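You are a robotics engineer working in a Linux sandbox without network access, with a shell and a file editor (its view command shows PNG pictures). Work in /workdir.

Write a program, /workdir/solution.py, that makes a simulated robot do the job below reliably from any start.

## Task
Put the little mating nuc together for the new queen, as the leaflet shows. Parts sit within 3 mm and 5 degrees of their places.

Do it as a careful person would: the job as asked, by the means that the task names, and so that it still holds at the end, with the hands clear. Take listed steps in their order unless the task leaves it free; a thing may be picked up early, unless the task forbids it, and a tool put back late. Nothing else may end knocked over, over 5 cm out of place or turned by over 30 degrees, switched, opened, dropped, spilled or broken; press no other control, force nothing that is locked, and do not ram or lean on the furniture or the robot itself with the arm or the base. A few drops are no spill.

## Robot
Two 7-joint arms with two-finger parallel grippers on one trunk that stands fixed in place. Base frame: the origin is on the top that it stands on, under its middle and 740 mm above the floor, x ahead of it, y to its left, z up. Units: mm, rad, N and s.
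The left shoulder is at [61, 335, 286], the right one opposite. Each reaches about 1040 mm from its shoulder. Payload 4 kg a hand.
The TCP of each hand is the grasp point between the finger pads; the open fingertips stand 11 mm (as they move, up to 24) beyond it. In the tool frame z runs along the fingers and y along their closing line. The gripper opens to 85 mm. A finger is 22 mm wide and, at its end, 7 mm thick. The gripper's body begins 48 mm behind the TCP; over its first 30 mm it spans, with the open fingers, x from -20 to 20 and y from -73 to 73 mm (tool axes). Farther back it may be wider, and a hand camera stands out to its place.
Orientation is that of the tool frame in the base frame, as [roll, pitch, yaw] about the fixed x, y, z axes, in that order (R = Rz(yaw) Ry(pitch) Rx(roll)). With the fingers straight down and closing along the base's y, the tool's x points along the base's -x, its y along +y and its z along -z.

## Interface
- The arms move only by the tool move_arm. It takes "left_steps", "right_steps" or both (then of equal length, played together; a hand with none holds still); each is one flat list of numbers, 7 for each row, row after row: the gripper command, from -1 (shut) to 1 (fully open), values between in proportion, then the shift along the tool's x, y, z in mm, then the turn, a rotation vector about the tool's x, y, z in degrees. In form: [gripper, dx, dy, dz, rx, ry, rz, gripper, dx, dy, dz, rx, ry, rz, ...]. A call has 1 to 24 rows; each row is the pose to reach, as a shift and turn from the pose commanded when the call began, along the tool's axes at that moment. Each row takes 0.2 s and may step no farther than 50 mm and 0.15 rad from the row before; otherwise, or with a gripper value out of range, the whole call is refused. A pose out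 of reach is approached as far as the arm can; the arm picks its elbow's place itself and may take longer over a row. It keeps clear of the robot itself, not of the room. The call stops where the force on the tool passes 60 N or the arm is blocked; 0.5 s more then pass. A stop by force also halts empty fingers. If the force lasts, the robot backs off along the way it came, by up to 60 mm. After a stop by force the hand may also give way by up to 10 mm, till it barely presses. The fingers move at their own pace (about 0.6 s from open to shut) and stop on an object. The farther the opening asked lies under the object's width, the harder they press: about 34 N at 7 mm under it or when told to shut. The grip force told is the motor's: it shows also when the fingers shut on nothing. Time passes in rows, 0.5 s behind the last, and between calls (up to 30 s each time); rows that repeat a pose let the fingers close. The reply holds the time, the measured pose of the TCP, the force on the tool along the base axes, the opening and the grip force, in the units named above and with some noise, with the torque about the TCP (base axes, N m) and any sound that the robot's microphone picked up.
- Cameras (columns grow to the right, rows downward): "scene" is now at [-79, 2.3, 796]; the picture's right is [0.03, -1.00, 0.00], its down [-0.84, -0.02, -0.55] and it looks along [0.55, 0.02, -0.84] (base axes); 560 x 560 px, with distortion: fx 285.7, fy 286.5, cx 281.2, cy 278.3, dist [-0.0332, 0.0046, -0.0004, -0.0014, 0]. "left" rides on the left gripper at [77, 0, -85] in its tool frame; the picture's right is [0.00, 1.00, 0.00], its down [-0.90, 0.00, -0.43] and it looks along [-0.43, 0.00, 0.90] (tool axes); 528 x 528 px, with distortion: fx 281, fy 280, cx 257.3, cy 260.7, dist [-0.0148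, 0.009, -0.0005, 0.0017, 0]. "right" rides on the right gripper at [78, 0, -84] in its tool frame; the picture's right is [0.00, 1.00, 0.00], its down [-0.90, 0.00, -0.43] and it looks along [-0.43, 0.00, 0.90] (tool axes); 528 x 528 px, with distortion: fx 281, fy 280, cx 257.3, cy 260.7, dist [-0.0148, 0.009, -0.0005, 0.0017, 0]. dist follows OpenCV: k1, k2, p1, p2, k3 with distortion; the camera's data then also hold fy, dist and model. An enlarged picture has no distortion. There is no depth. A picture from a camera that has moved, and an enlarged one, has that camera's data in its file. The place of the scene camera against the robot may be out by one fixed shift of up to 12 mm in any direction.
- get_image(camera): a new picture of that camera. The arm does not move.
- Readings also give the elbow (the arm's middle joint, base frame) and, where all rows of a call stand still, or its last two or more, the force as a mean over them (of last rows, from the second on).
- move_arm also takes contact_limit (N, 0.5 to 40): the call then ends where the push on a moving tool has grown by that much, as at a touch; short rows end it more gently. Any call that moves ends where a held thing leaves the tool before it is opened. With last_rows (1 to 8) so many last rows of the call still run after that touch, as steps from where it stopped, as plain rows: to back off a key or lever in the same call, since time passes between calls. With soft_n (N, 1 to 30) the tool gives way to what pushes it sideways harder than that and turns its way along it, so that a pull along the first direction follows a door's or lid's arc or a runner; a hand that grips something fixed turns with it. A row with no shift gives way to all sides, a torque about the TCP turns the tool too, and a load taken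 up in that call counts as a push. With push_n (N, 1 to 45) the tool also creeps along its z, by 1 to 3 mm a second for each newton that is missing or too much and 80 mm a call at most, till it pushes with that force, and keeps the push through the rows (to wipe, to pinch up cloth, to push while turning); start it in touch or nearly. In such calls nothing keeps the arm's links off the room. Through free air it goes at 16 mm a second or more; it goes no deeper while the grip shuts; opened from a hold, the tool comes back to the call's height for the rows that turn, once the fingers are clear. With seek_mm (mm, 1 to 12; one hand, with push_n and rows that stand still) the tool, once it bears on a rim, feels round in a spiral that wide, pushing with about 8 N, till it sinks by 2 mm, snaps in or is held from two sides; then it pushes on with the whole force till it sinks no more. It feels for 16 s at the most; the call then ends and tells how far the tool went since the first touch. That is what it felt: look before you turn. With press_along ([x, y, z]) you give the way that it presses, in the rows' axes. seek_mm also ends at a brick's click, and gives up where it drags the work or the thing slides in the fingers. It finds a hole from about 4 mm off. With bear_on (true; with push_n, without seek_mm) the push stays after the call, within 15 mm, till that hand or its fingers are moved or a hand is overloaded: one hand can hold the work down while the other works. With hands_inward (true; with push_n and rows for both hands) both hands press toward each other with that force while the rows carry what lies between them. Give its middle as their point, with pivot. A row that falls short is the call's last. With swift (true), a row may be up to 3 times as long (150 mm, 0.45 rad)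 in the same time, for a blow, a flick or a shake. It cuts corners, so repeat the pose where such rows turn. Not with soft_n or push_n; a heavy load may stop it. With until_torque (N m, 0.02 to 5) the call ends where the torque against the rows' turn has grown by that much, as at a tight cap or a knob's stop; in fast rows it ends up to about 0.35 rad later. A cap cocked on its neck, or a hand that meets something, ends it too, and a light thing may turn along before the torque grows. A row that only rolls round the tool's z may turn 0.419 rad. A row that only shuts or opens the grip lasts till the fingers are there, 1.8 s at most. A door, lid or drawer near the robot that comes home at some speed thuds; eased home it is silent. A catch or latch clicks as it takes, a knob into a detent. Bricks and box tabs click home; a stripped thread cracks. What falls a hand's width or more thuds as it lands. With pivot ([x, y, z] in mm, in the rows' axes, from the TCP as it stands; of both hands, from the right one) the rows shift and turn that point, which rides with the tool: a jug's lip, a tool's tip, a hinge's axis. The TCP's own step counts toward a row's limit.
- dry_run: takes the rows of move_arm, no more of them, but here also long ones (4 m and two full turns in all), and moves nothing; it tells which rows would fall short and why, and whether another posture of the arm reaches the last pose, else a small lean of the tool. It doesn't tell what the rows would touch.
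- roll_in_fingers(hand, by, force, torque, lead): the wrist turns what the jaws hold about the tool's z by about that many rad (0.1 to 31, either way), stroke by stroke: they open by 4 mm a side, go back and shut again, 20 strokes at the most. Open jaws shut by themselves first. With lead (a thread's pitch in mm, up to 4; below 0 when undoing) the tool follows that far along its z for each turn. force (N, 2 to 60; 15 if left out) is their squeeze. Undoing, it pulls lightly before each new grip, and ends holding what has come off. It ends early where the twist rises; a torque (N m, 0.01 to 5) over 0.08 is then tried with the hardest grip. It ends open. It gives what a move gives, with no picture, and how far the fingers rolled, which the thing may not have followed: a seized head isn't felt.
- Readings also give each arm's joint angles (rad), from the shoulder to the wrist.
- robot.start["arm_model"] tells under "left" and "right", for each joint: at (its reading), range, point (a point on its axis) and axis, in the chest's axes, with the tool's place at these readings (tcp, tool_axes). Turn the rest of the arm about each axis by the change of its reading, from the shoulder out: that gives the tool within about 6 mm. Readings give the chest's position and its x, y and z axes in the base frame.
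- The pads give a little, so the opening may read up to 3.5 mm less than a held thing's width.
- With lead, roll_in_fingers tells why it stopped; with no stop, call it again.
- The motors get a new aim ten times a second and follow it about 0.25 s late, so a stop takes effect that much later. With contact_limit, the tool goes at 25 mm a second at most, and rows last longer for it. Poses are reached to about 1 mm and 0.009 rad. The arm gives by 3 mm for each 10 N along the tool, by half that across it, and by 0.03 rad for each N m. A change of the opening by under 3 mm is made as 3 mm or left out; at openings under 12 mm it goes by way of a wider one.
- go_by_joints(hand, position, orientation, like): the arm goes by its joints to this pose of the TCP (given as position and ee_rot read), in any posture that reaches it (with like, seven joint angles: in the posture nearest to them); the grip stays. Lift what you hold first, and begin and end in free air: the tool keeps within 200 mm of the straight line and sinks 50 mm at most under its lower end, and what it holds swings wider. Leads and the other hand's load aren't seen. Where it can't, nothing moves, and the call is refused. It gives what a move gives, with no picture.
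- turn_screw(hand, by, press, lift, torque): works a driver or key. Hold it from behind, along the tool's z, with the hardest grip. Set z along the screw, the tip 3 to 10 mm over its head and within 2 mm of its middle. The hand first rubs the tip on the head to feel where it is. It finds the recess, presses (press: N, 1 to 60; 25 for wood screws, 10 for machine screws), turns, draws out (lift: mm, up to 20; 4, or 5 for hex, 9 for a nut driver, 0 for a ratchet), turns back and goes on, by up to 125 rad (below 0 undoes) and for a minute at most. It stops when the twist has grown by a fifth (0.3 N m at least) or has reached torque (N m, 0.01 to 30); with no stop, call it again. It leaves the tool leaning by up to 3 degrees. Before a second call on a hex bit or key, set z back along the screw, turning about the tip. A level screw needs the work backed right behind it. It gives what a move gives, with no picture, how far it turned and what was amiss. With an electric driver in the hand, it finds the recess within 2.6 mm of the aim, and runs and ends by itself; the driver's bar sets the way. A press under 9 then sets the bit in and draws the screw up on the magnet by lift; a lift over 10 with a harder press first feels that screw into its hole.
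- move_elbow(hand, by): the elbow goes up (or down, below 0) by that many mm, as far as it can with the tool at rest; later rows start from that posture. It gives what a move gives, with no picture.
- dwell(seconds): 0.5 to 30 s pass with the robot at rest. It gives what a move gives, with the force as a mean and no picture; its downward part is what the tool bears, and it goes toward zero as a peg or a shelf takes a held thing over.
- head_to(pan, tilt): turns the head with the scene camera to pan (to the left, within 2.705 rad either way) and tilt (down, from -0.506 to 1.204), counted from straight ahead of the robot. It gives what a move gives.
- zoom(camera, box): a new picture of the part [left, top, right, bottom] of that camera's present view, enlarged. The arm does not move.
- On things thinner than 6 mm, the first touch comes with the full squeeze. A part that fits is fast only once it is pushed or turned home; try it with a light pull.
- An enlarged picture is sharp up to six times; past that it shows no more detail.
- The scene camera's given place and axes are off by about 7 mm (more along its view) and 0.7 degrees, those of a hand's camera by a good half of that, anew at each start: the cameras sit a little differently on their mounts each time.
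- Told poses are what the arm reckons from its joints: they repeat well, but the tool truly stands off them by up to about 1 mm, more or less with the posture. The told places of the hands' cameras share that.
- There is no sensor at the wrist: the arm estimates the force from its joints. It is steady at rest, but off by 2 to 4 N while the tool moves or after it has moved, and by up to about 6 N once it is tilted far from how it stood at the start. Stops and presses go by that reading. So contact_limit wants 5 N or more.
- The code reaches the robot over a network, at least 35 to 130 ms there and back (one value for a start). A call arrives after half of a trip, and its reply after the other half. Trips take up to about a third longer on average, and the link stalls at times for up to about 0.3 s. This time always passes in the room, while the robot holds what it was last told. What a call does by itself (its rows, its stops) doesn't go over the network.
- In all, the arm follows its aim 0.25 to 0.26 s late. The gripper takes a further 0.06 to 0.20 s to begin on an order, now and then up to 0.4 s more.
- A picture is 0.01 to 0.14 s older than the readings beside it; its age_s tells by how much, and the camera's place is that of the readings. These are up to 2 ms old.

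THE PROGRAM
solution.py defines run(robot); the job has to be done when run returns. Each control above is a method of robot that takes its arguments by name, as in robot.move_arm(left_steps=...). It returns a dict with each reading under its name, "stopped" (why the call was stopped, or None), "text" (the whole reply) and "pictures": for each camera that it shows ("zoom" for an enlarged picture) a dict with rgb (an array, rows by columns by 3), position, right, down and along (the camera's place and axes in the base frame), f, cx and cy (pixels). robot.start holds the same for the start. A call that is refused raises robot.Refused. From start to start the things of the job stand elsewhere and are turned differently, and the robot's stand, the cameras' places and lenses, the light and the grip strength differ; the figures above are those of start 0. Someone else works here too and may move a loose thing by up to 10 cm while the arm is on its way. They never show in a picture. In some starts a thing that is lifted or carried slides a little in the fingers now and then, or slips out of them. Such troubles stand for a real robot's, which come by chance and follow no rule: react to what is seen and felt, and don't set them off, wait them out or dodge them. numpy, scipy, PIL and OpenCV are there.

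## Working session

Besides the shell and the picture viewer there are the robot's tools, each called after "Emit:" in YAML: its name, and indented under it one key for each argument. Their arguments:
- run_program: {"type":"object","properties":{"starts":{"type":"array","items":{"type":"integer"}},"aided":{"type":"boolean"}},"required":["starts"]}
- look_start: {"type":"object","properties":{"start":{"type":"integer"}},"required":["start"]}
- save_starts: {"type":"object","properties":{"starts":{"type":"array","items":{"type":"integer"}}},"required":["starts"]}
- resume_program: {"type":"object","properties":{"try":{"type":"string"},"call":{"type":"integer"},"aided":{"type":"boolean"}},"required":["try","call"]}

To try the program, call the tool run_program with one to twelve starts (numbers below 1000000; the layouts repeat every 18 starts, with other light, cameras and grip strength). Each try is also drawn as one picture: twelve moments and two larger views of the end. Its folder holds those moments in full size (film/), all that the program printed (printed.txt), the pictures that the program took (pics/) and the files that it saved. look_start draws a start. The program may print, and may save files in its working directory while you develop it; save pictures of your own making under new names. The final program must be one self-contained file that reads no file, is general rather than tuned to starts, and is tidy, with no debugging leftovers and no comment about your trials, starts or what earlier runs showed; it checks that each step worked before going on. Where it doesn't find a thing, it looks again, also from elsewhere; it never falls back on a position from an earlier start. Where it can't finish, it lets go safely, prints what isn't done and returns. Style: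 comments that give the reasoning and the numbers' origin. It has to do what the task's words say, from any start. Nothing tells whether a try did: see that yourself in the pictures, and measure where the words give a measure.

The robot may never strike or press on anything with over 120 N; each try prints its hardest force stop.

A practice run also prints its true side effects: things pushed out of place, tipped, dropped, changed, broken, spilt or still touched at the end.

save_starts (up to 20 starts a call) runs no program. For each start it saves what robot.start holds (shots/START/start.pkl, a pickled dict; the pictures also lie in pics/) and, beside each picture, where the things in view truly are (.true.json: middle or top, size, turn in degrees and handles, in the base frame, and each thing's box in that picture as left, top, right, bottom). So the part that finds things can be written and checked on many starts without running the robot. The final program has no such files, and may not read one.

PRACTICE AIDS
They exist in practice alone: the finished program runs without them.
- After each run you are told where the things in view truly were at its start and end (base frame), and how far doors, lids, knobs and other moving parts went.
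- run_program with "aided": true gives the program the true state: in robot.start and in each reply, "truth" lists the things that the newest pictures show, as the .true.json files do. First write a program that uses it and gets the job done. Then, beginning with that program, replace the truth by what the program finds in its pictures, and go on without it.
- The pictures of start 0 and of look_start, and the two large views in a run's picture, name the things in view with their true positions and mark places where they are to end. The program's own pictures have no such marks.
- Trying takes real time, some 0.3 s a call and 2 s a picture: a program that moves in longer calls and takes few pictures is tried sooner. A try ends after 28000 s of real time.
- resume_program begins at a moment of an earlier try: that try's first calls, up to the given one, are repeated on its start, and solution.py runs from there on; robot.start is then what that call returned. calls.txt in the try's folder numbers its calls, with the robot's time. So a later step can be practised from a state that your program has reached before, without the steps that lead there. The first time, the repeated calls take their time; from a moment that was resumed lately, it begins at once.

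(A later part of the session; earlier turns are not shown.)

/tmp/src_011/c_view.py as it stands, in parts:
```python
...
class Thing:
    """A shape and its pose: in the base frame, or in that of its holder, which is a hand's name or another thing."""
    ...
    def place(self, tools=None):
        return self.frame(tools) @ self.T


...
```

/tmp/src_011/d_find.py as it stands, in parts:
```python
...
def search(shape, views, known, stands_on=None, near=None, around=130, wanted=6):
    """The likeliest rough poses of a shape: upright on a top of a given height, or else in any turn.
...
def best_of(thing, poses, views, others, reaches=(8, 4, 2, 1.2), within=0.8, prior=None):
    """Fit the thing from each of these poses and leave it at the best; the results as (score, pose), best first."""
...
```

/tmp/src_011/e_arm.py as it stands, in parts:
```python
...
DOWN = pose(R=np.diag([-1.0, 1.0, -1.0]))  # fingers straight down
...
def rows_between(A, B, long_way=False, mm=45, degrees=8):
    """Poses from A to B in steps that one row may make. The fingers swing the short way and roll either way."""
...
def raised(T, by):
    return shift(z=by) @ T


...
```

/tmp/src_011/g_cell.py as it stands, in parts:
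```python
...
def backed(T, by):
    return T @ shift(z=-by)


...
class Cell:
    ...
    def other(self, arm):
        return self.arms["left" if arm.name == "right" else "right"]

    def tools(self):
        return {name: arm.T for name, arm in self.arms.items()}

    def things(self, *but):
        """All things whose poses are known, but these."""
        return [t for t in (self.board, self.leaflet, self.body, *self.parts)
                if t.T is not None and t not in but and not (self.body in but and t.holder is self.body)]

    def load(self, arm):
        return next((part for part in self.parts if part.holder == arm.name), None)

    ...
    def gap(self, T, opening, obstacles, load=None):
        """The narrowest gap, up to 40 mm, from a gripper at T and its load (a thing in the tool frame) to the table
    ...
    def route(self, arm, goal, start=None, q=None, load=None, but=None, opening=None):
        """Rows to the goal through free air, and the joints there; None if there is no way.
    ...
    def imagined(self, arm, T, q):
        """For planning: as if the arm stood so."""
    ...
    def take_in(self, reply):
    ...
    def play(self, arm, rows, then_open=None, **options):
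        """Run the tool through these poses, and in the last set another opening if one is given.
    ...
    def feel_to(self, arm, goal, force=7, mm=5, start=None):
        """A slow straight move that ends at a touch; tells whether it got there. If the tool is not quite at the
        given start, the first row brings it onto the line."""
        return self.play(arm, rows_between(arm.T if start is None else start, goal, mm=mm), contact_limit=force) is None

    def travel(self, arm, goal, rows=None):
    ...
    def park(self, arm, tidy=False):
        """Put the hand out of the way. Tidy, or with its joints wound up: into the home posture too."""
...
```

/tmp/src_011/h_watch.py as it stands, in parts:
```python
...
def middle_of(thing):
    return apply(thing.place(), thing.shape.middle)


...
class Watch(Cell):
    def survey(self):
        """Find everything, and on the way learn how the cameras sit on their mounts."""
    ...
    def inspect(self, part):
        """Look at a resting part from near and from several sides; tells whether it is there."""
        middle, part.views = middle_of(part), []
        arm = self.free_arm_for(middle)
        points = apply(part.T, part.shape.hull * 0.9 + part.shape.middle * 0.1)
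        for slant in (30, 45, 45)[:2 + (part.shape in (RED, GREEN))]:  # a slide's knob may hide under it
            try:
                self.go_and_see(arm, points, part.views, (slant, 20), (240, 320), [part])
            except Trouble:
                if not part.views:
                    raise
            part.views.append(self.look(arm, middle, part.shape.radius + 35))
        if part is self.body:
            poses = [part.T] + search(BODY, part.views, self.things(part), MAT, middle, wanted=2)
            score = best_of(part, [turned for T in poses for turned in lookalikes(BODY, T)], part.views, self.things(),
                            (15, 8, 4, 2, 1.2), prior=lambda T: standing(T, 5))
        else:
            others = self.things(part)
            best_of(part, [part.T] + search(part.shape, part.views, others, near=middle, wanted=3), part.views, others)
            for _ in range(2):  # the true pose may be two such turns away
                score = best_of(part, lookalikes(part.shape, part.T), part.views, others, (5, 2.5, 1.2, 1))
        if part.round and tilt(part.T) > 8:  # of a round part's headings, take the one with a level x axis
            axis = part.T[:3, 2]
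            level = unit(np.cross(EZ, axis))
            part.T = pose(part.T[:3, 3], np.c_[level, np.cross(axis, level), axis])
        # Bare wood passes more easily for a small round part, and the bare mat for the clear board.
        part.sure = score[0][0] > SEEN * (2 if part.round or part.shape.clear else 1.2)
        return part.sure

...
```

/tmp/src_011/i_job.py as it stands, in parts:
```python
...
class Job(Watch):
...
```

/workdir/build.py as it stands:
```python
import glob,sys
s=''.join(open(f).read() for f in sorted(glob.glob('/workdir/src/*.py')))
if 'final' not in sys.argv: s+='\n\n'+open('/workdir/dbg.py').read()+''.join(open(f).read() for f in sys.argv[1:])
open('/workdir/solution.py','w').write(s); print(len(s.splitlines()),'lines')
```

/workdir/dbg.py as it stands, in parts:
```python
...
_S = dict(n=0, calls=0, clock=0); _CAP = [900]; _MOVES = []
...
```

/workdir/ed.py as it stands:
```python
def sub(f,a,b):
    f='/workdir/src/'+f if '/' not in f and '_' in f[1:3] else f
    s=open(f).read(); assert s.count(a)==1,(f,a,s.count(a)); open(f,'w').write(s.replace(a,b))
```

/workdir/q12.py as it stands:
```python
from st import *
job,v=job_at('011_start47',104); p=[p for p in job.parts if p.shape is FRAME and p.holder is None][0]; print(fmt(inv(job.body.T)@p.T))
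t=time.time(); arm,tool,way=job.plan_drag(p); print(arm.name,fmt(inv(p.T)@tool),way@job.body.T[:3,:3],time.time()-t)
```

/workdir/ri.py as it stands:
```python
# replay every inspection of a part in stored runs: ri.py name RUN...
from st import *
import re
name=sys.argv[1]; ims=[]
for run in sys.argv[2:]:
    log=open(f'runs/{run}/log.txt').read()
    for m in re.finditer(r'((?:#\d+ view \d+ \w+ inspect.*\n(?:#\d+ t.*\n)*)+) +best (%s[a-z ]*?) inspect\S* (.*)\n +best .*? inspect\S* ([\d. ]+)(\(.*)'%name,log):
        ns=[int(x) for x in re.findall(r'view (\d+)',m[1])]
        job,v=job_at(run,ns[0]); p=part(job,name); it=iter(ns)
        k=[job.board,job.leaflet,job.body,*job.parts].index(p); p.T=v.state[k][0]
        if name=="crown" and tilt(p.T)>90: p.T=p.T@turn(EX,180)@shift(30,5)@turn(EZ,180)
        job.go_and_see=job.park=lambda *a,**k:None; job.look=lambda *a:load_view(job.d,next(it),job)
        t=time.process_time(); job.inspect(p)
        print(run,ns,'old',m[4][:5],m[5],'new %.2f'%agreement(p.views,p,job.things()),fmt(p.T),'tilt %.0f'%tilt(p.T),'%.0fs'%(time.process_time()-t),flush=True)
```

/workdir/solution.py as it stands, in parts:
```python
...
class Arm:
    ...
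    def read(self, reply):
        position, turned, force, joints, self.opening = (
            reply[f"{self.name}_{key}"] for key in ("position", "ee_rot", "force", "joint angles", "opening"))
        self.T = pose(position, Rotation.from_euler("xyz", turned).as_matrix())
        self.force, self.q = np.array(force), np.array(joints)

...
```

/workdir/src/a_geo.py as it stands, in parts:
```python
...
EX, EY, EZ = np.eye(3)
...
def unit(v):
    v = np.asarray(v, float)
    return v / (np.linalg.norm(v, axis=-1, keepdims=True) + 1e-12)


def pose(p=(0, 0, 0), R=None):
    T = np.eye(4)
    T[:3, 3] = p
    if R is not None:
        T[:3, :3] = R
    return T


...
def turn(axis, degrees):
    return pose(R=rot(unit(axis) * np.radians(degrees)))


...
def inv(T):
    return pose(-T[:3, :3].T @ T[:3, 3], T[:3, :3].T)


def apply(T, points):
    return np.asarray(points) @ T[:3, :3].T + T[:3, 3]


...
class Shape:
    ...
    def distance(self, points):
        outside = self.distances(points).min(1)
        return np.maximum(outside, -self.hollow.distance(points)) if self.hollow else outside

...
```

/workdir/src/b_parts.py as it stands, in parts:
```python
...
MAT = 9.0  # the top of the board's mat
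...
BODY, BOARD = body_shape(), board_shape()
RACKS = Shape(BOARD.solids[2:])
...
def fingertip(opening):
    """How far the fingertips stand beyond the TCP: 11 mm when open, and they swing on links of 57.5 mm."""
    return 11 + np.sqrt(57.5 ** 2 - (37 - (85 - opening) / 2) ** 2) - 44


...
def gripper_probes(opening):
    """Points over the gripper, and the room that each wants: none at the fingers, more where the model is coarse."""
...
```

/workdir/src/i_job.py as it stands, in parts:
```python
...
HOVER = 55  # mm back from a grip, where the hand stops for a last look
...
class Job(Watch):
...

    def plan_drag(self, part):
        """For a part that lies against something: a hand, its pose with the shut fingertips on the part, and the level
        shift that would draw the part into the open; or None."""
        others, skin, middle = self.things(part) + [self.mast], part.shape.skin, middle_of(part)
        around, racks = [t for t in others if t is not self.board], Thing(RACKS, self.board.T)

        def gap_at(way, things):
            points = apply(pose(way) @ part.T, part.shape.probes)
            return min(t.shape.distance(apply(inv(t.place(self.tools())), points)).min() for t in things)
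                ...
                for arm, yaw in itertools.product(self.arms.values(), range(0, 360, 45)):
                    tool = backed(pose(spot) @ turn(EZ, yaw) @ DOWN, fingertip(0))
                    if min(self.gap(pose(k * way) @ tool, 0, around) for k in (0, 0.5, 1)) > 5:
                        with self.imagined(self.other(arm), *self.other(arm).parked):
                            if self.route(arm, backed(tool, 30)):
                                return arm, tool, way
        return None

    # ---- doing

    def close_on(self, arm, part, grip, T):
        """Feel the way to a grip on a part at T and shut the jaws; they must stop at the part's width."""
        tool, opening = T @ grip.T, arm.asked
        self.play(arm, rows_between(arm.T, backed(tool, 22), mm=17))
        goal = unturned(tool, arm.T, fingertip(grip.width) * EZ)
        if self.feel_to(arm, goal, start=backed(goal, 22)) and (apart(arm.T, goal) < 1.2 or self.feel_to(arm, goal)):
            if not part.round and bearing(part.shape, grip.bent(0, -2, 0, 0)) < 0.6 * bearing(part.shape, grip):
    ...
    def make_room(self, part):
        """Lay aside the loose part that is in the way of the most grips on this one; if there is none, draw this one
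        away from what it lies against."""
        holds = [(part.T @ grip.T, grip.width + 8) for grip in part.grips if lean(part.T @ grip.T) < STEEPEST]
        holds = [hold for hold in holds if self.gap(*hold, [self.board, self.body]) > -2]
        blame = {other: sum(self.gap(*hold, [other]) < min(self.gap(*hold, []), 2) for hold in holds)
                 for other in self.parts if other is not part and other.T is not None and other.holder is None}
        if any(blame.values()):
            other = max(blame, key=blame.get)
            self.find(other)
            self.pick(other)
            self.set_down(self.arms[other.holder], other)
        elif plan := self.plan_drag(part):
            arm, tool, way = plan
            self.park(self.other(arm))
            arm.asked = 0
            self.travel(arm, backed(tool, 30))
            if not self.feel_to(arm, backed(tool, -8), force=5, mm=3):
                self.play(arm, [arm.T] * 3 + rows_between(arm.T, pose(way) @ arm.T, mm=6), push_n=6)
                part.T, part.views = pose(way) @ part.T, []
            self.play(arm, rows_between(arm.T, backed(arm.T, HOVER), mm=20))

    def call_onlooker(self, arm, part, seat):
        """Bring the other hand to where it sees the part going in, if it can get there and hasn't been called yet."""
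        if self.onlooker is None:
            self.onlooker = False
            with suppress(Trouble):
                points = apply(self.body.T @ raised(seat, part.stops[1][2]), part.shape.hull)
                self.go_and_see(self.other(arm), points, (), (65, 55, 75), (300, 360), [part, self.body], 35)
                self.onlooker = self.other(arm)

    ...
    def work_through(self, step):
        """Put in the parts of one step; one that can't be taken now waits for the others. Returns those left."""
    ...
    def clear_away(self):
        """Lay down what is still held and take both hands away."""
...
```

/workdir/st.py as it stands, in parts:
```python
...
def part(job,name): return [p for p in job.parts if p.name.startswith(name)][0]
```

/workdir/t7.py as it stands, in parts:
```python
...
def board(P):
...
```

```bash
cd /workdir; export OMP_NUM_THREADS=1 OPENBLAS_NUM_THREADS=1; python - <<'E'
from ed import sub
sub('h_watch.py','''            best_of(part, [part.T] + search(part.shape, part.views, others, near=middle, wanted=3), part.views, others)
''','''            # A search can't find a part that is sunk in its holder or its seat, so these are tried besides.
            poses = [self.board.T @ home for home in part.homes] + [self.body.T @ seat for seat in part.seats[:1]]
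            poses = [part.T] + [T for T in poses if np.linalg.norm(apply(T, part.shape.middle) - middle) < 50]
            best_of(part, poses + search(part.shape, part.views, others, near=middle, wanted=3), part.views, others)
''')
E
python ri.py cell 011_start51 2>/dev/null | head -2| cut -c1-170
cat > mkres.py <<'E'
# mkres.py RUN VIEW FIRSTSTEP LASTSTEP : writes res.py, a harness that goes on from that view of a stored run
import sys,pickle,base64,zlib,re,os,numpy as np
run,n,a,b=sys.argv[1],*map(int,sys.argv[2:5]); d='runs/'+run
st=pickle.load(open('shots/%s/start.pkl'%run.split('start')[1],'rb'))
for p in st['pictures'].values(): p['rgb']=np.zeros(p['rgb'].shape,np.uint8)
st={k:v for k,v in st.items() if k!='truth'}
f=f'{d}/s{n:03d}.pk'; state=pickle.load(open(f,'rb')) if os.path.exists(f) else pickle.load(open(f'{d}/v{n:03d}.pk','rb'))['state']
blob=base64.b64encode(zlib.compress(pickle.dumps((st,state,pickle.load(open(d+'/survey.pk','rb'))[1])))).decode()
zooms=[int(l.split()[0]) for l in open(d+'/calls.txt') if l.split()[-1]=='zoom']
print('resume at call',zooms[n-1]-1)
open('res.py','w').write('''
import base64, zlib
_ST, _STATE, _CAMS = pickle.loads(zlib.decompress(base64.b64decode("%s")))
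_CAP[0] = 1e9
class _Proxy:
    def __init__(self, r): self._r, self.start = r, _ST
    def __getattr__(self, k): return getattr(self._r, k)
def _run0(robot):
    job = Job(_Proxy(robot))
    for name, (m, c) in _CAMS.items():
        cam = job.scene if name == "scene" else job.arms[name].camera; cam.mount, cam.cast = m, c
    for t, (T, h) in zip((job.board, job.leaflet, job.body, *job.parts), _STATE):
        t.T, t.holder = T, job.body if h == "body" else h
    pickle.dump((_STATE, _CAMS), open("survey.pk", "wb"))
    job.take_in(robot.dwell(seconds=0.5)); _CAP[0] = _S["clock"] + 600
    for a in job.arms.values(): a.asked = a.opening
    job.body.sure = True
    for p in job.parts: p.sure = False
    for step in job.steps[%d:%d]:
        if job.work_through([p for p in step if p.holder is not job.body]): break
    job.clear_away()
'''%(blob,a,b))
E
grep -n "view" runs/011_start47/log.txt | awk '{print $3,$5}' | sed -n 70,78p | tr '\n' ';'; python lg.py 011_start47 8-8 | head -3 | cut -c1-100
```

```text
011_start51 [98, 99] old 0.26  (590.6 -24.9 63.5|178.7 -0.4 131.4) new 0.51 (590.9 -24.2 11.0 | 0.36 -0.17 41.34) tilt 0 6s
011_start51 [100, 101] old 0.25  (592.7 -24.3 63.0|178.1 -4.9 -156.1) new 0.51 (589.0 -24.2 11.1 | 1.89 3.15 24.84) tilt 4 5s
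70 sight<try_entry<seat_part<insert;71 sight<try_entry<seat_part<insert;72 sight<try_entry<seat_part<insert;73 try_entry<seat_part<insert;74 insert;75 find;76 find;77 inspect<find;78 inspect<find;
comb frame v75r v76r
 best comb frame spot 0.63 0.62 0.33 0.33 0.26 0.20 0.01 (274.2 -43.6 12.7|65.2 -87.0 141.7) v77r v7
```

```bash
cd /workdir; python mkres.py 011_start47 78 2 3; python build.py res.py; python -c "import ast;ast.parse(open('solution.py').read())"; grep -n "view 78" -B1 runs/011_start47/log.txt | cut -c1-100
```

```text
resume at call 236
2320 lines
338-#234 t471 r travel<go_and_see<inspect<find n=35 (251.4 -21.4 152.6|179.7 31.7 -180.0) err [-0.5 
339:#235 view 78 right inspect<find
```

Emit:
resume_program:
  try: "011_start47"
  call: 236

```text
start 47: the program ran to its end; ended at 724 s after 93 calls; force stops 0; side effects: none; picture: runs/013_start47/film.png
truly, at the start (base frame, mm): nuc body middle [411.0, 34.0, 63.0], turned -54.0 degrees; queen excluder middle [277.0, -275.0, 52.0], turned 45.0 degrees; fondant feeder middle [160.0, -81.0, 46.0], turned 13.0 degrees; comb frame middle [400.0, -152.0, 48.0], turned 45.0 degrees; comb frame middle [359.0, -193.0, 48.0], turned 45.0 degrees; comb frame middle [318.0, -234.0, 48.0], turned 45.0 degrees; entrance slide middle [585.0, -75.0, 16.0], turned 59.0 degrees; vent slide middle [534.0, 97.0, 12.0], turned 89.0 degrees; crown board middle [727.0, 157.0, 28.0], turned 45.0 degrees; cell plug middle [590.0, -25.0, 28.0], turned 45.0 degrees; feed hole cork middle [639.0, 23.0, 33.0], turned 45.0 degrees; nuc roof middle [609.0, 274.0, 36.0], turned 45.0 degrees; nuc leaflet middle [293.0, 302.0, 133.0], turned 52.0 degrees; nuc board middle [470.0, 25.0, 16.0],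 turned 45.0 degrees
truly, at the end (base frame, mm): nuc body middle [414.0, 39.0, 63.0], turned -53.0 degrees; queen excluder middle [433.0, 21.0, 64.0], turned 127.0 degrees; fondant feeder middle [455.0, -9.0, 58.0], turned -53.0 degrees; comb frame middle [374.0, 99.0, 67.0], turned 127.0 degrees; comb frame middle [396.0, 69.0, 67.0], turned 127.0 degrees; comb frame middle [416.0, 40.0, 67.0], turned -53.0 degrees; entrance slide middle [587.0, -73.0, 17.0], turned 55.0 degrees; vent slide middle [536.0, 101.0, 12.0], turned 89.0 degrees; crown board middle [729.0, 161.0, 28.0], turned 45.0 degrees; cell plug middle [593.0, -20.0, 28.0], turned 45.0 degrees; feed hole cork middle [641.0, 28.0, 33.0], turned 45.0 degrees; nuc roof middle [612.0, 279.0, 36.0], turned 45.0 degrees; nuc leaflet middle [293.0, 302.0, 133.0], turned 52.0 degrees; red t-shirt middle [599.0, 554.0, 32.0], its own corners (two of the hem, then the upper outer ends) [[658.0, 502.0, 1.0], [601.0, 546.0, 1.0], [634.0, 659.0, 1.0], [584.0, 461.0, 1.0]], the middle of its top edge [556.0, 629.0, 5.0], 20% lying open
Trying again: there is no way to take the comb frame and put it in
Trying again: there is no way to take the comb frame and put it in
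Trying again: there is no way to take the comb frame and put it in
Trying again: there is no way to take the comb frame and put it in
The comb frame is in.
```

```bash
cd /workdir; python lg.py 013_start47 2-4 70 full | sed -E 's/( 0\.[0-9]{2}){8,}/ .../; s/the force on the tool.*asked/C/' | cut -c1-200 | head -48
```

```text
comb frame v5r v6r v7r v8l v9l v10l v11s
 best comb frame spot 0.57 0.57 0.46 0.31 0.27 0.24 0.01 (274.9 -43.1 12.9|24.1 88.3 51.8) v12r v13r
 best comb frame inspect 0.54 0.54 0.26 0.07 (273.9 -42.8 12.8|6.0 88.4 33.2)
 best comb frame inspect 0.53 0.25 0.14 0.14 (273.9 -42.8 12.8|1.3 88.4 28.4)
 best comb frame inspect 0.53 0.25 0.14 0.14 (273.9 -42.8 12.8|1.1 88.4 28.3)
== no plan 0.9s
== no plan 10.5s
#36 t587 l travel<make_room n=43 (280.4 -48.9 71.2|179.8 0.0 -135.0) err [-0.7 0.6 0.1] 0.21 F [ 3. 0. -0.3] o0.0 
#37 t590 l feel_to<make_room n=13 (281.4 -49.4 41.2|179.8 0.0 -135.0) err [0.3 0.1 8.1] 0.21 F [ 2.8 -1.4 1.1] o0.0 STOP 12
#38 t594 l make_room n=14 (241.7 -90.5 32.8|179.9 0.1 -134.8) err [ 2.7 1.3 -8.4] 0.21 F [6.1 0.9 0.3] o0.0 
#39 t595 l make_room n=3 (238.9 -91.9 85.8|179.9 0.0 -135.0) err [-2.8 -1.3 -2. ] 0.18 F [ 2.5 -2.3 -1.2] o0.0 
!!!! Hemmed('there is no way to take the comb frame and put it in')

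comb frame v14l v15l
 best comb frame inspect 0.57 0.56 0.23 0.00 (272.5 -43.2 13.5|-45.4 88.0 -18.3)
 best comb frame inspect 0.57 0.56 0.14 0.12 (272.6 -43.3 13.4|-38.3 88.1 -11.2)
 best comb frame inspect 0.57 0.56 0.14 0.12 (272.6 -43.3 13.4|-38.4 88.1 -11.2)
== no plan 1.7s
== no plan 12.7s
#44 t622 l travel<make_room n=20 (278.9 -50.1 72.2|180.0 0.2 -180.0) err [-0.9 -0.3 0.2] 0.18 F [ 2.3 -1.9 -1.1] o0.0 
#45 t625 l feel_to<make_room n=13 (280.1 -49.2 41.2|-180.0 0.2 -179.8) err [0.3 0.6 7.2] 0.31 F [ 1.5 -2.1 -1. ] o0.0 STOP 13
#46 t628 l make_room n=14 (240.8 -90.0 33.0|179.8 0.4 -179.7) err [ 3.1 1.6 -8.2] 0.32 F [6.3 3.4 5.5] o0.0 
#47 t630 l make_room n=3 (237.0 -92.1 85.2|-179.9 -0.2 -179.8) err [-3.4 -1.9 -2.8] 0.71 F [ 1.6 -1.2 -0.9] o0.0 
!!!! Hemmed('there is no way to take the comb frame and put it in')

comb frame v16l v17l
 best comb frame inspect 0.55 0.53 0.13 0.00 (272.7 -45.7 13.5|6.0 88.3 33.3)
 best comb frame inspect 0.55 0.53 0.14 0.14 (272.7 -45.8 13.5|-2.6 88.3 24.7)
 best comb frame inspect 0.55 0.53 0.14 0.14 (272.7 -45.8 13.5|-2.6 88.3 24.7)
== no plan 1.0s
== plan comb frame right w 78 85 cost 5.5 (-14.9 -45.9 38.1|-84.8 0.0 -75.6) lean 16 9.8s
#54 t659 r travel<reach_for n=18 (327.3 -84.2 82.7|-173.2 14.4 -62.3) err [-0.4 0.2 0.2] 0.11 F [0.8 0.2 0.9] o84.8  v18r 0.48 d0.3 (272.7 -45.8 13.6|3.9 88.4 31.3) inbody (-16.2 -167.9 4.1|1.2 88.4 8
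#56 t661 r close_on n=2 (327.9 -75.5 50.4|-173.3 14.3 -62.3) err [ 0.4 -0.2 -0.2] 0.28 F [0.1 1.4 0.9] o84.8 
#57 t662 r feel_to n=5 (327.0 -69.0 29.7|-173.2 14.4 -62.4) err [-0.2 0.2 0.2] 0.25 F [-0.3 0.5 1.3] o84.8 
#58 t664 r feel_to n=5 (327.1 -68.3 27.3|-173.7 14.3 -62.4) err [-0.1 -0.9 4.3] 0.34 F [-0.2 1.3 2.1] o85.2 STOP 5
#59 t665 r close_on n=1 (327.1 -68.6 29.5|-173.5 14.3 -62.4) err [-0.1 0.6 -0.9] 0.17 F [0.3 1.7 0.6] o84.8 
#60 t666 r jaws n=1 (327.3 -68.6 30.0|-173.3 14.4 -62.4) err [0.2 0. 0.5] 0.18 F [-0.4 1.2 0. ] o78.5 
#61 t667 r feel_to n=3 (327.0 -69.0 45.7|-173.3 14.4 -62.4) err [-0.3 -0.4 0.7] 0.00 F [0.1 1.8 0.5] o78.5 
#62 t668 r travel n=2 (327.8 -68.8 95.0|-173.3 14.4 -62.4) err [ 0.5 -0.2 0. ] 0.00 F [0. 1.9 0.6] o78.5  v19r 0.59 d3.1 slid (-3.1 0.2 0.1|-0.0 0.3 -0.0) inbody (-19.2 -166.9 70.1|-16.0 88.5 64.6)
#64 t673 r travel n=10 (576.6 -192.7 226.8|-135.6 30.2 -26.9) err [-0.9 1.9 -0.2] 0.32 F [-0.1 1.8 0.5] o78.0  v20r 0.25 d0.4 slid (-3.1 0.0 -0.3|-0.0 0.3 -0.0) inbody (235.1 -50.5 201.5|29.9 50.9 130
#66 t677 l travel n=13 (540.7 -60.9 307.8|-128.9 6.2 175.0) err [-0.2 -0.1 0.3] 0.36 F [ 2.3 -2.7 0.3] o23.6  v21l 0.51 d6.4 (517.5 -173.0 208.9|30.2 50.2 74.8) inbody (231.8 -47.5 199.8|30.1 50.2 128
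#68 t678 l close_on n=2 (545.7 -83.9 287.1|-128.9 6.3 172.8) err [0.1 0.6 0.8] 0.60 F [ 2.4 -2.4 -0.2] o23.6 
#69 t680 l feel_to n=5 (544.6 -101.7 272.2|-129.4 6.2 172.2) err [-0.3 -0.2 -0.2] 0.26 F [ 1.8 -2.4 -1.4] o23.6 
#70 t682 l jaws n=1 (545.2 -101.7 272.2|-129.5 6.2 172.3) err [0.6 0. 0. ] 0.13 F [ 3.3 -1.6 -0.6] o12.0 
#71 t684 r jaws n=1 (577.4 -193.3 226.7|-135.5 30.1 -27.0) err [ 0.9 -0.1 -0.1] 0.38 F [-0.7 2.5 0.8] o85.2 
#72 t685 r hand_over n=4 (577.3 -249.0 270.2|-135.5 30.1 -27.0) err [-0.1 -0.6 0.3] 0.00 F [-1.3 2.5 1. ] o85.2  v22l 0.35 d0.2 slid (0.2 0.0 -0.4|-0.0 -0.2 0.0) inbody (231.9 -47.6 199.2|30.0 50.0 12
#75 t692 l travel n=16 (451.4 66.8 227.9|179.8 39.7 36.6) err [-0.2 -0. -0. ] 0.30 F [ 3.7 -2.5 -0.1] o12.0  v23l v24r |b 0.44 d2.9 0.56 d0.2 JOINT slid (0.2 -0.0 -0.5|-0.0 -0.2 0.1) inbody (0.1 0.1 1
```

```bash
cd /workdir; export OMP_NUM_THREADS=1 OPENBLAS_NUM_THREADS=1; python - <<'E'
s=open('/workdir/src/i_job.py').read()
a=s.index('    def plan_drag('); b=s.index('    # ---- doing')
s=s[:a]+'''    def plan_push(self, part):
        """For a part that lies against something: a hand, its pose with the shut fingertips behind the part, and the
        level shift that would push the part into the open; or None."""
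        skin, middle = part.shape.skin, middle_of(part)
        spots, normals = apply(part.T, skin["points"]), skin["normals"] @ part.T[:3, :3].T
        tall = self.things(part, self.board) + [self.mast]
        around = tall + [Thing(RACKS, self.board.T)]

        def gap_at(way, things):
            points = apply(pose(way) @ part.T, part.shape.probes)
            return min(t.shape.distance(apply(inv(t.place(self.tools())), points)).min() for t in things)

        def free(arm, tool, way):
            gaps = [self.gap(pose(k * way) @ tool, 0, around) for k in np.linspace(0, 1, 5)]
            if min(*gaps, self.gap(tool, 0, [part])) > 2:
                with self.imagined(self.other(arm), *self.other(arm).parked):
                    return self.route(arm, backed(tool, HOVER))
            return None

        least, options = min(gap_at(0 * EX, around), 0) - 1.5, []
        for degrees, length in itertools.product(range(0, 360, 15), (50, 85, 120)):
            way = apply(turn(EZ, degrees), length * EX)
            inside = (BOARD.high - np.abs(apply(inv(self.board.T), middle + way)))[:2].min()
            gain = min(gap_at(way, tall), inside, 60) - gap_at(0 * EX, tall)
            if gain > 10 and min(gap_at(k * way, around) for k in np.linspace(0.1, 1, 7)) > least:
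                # A push that is out of line with the part's middle turns it more than it moves it.
                behind = spots[normals @ unit(way) < -0.75]
                aside = np.abs((behind - middle) @ unit(np.cross(EZ, way)))
                options += [(aside[i] - gain + length / 10, behind[i], way) for i in np.argsort(aside)[:8]]
        for _, spot, way in sorted(options, key=lambda option: option[0])[:60]:
            for slant, yaw, arm in itertools.product((0, 20, -20), range(0, 360, 90), self.arms.values()):
                tool = turn(way, slant) @ turn(EZ, yaw + np.degrees(np.arctan2(way[1], way[0]))) @ DOWN
                tool = backed(pose(spot - 20 * unit(way)) @ tool, fingertip(0))
                tool = raised(tool, max(spot[2] - 4, MAT + 2) - apply(tool, gripper_probes(0)[0])[:, 2].min())
                if free(arm, tool, way):
                    return arm, tool, way
        return None

'''+s[b:]
a=s.index('        elif plan := self.plan_drag'); b=s.index('    def call_onlooker')
s=s[:a]+'''        elif plan := self.plan_push(part):
            arm, tool, way = plan
            self.park(self.other(arm))
            arm.asked = 0
            self.travel(arm, backed(tool, HOVER))
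            if not self.feel_to(arm, backed(tool, -3)):
                self.play(arm, [raised(arm.T, 1)])
            self.feel_to(arm, pose(way) @ arm.T, force=10)
            self.play(arm, rows_between(arm.T, backed(pose(-5 * unit(way)) @ arm.T, HOVER), mm=20))
            part.T, part.views = pose(way * 0.7) @ part.T, []  # as a rule it turns and lags behind

'''+s[b:]
s=s.replace('''if there is none, draw this one
        away from''','''if there is none, push this one
        away from''')
open('/workdir/src/i_job.py','w').write(s)
E
sed -i 's/plan_drag/plan_push/' q12.py; grep -n "def turn" -A3 src/a_geo.py; python q12.py
```

```text
28:def turn(axis, degrees):
29-    return pose(R=rot(unit(axis) * np.radians(degrees)))
30-
31-
(-17.1 -165.3 5.2 | -50.63 87.19 29.59)Traceback (most recent call last):
  File "/workdir/q12.py", line 3, in <module>
    t=time.time(); arm,tool,way=job.plan_push(p); print(arm.name,fmt(inv(p.T)@tool),way@job.body.T[:3,:3],time.time()-t)
                   ^^^^^^^^^^^^
TypeError: cannot unpack non-iterable NoneType object
```

```bash
cd /workdir && ls && wc -l src/*.py && cat q12.py && cat build.py
```

```text
body.pkl
build.py
c1.py
c2.py
c3.py
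c4.py
c5.py
cal1.pkl
cal13.pkl
cal2.pkl
cal4.pkl
cal7.pkl
col.pkl
data.py
dbg.py
dev.py
dimfit.py
drop.py
e1.py
e2.py
ed.py
lg.py
lib0.py
lib1.py
m.png
m1.png
mkres.py
mont.py
mos.py
nd.py
ov.py
ov1.py
p1.py
p10.py
p2.py
p3.py
p4.py
p5.py
p6.py
p7.py
p8.py
p9.py
pics
q1.py
q10.py
q11.py
q12.py
q2.py
q3.py
q4.py
q5.py
q6.py
q7.py
q8.py
q9.py
rect.py
res.py
ri.py
rp.py
rs.py
runs
shots
sim.py
solution.py
src
st.py
start0
t1.py
t10.py
t11.py
t12.py
t2.py
t20.py
t21.py
t22.py
t23.py
t24.py
t25.py
t26.py
t3.py
t4.py
t5.py
t6.py
t7.py
t8.py
t9.py
tab.py
x1.py
    19 src/00_head.py
   253 src/a_geo.py
   131 src/b_parts.py
   289 src/c_view.py
   196 src/d_find.py
    99 src/e_arm.py
   126 src/f_grips.py
   260 src/g_cell.py
   235 src/h_watch.py
   589 src/i_job.py
  2197 total
from st import *
job,v=job_at('011_start47',104); p=[p for p in job.parts if p.shape is FRAME and p.holder is None][0]; print(fmt(inv(job.body.T)@p.T))
t=time.time(); arm,tool,way=job.plan_push(p); print(arm.name,fmt(inv(p.T)@tool),way@job.body.T[:3,:3],time.time()-t)
import glob,sys
s=''.join(open(f).read() for f in sorted(glob.glob('/workdir/src/*.py')))
if 'final' not in sys.argv: s+='\n\n'+open('/workdir/dbg.py').read()+''.join(open(f).read() for f in sys.argv[1:])
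open('/workdir/solution.py','w').write(s); print(len(s.splitlines()),'lines')
```

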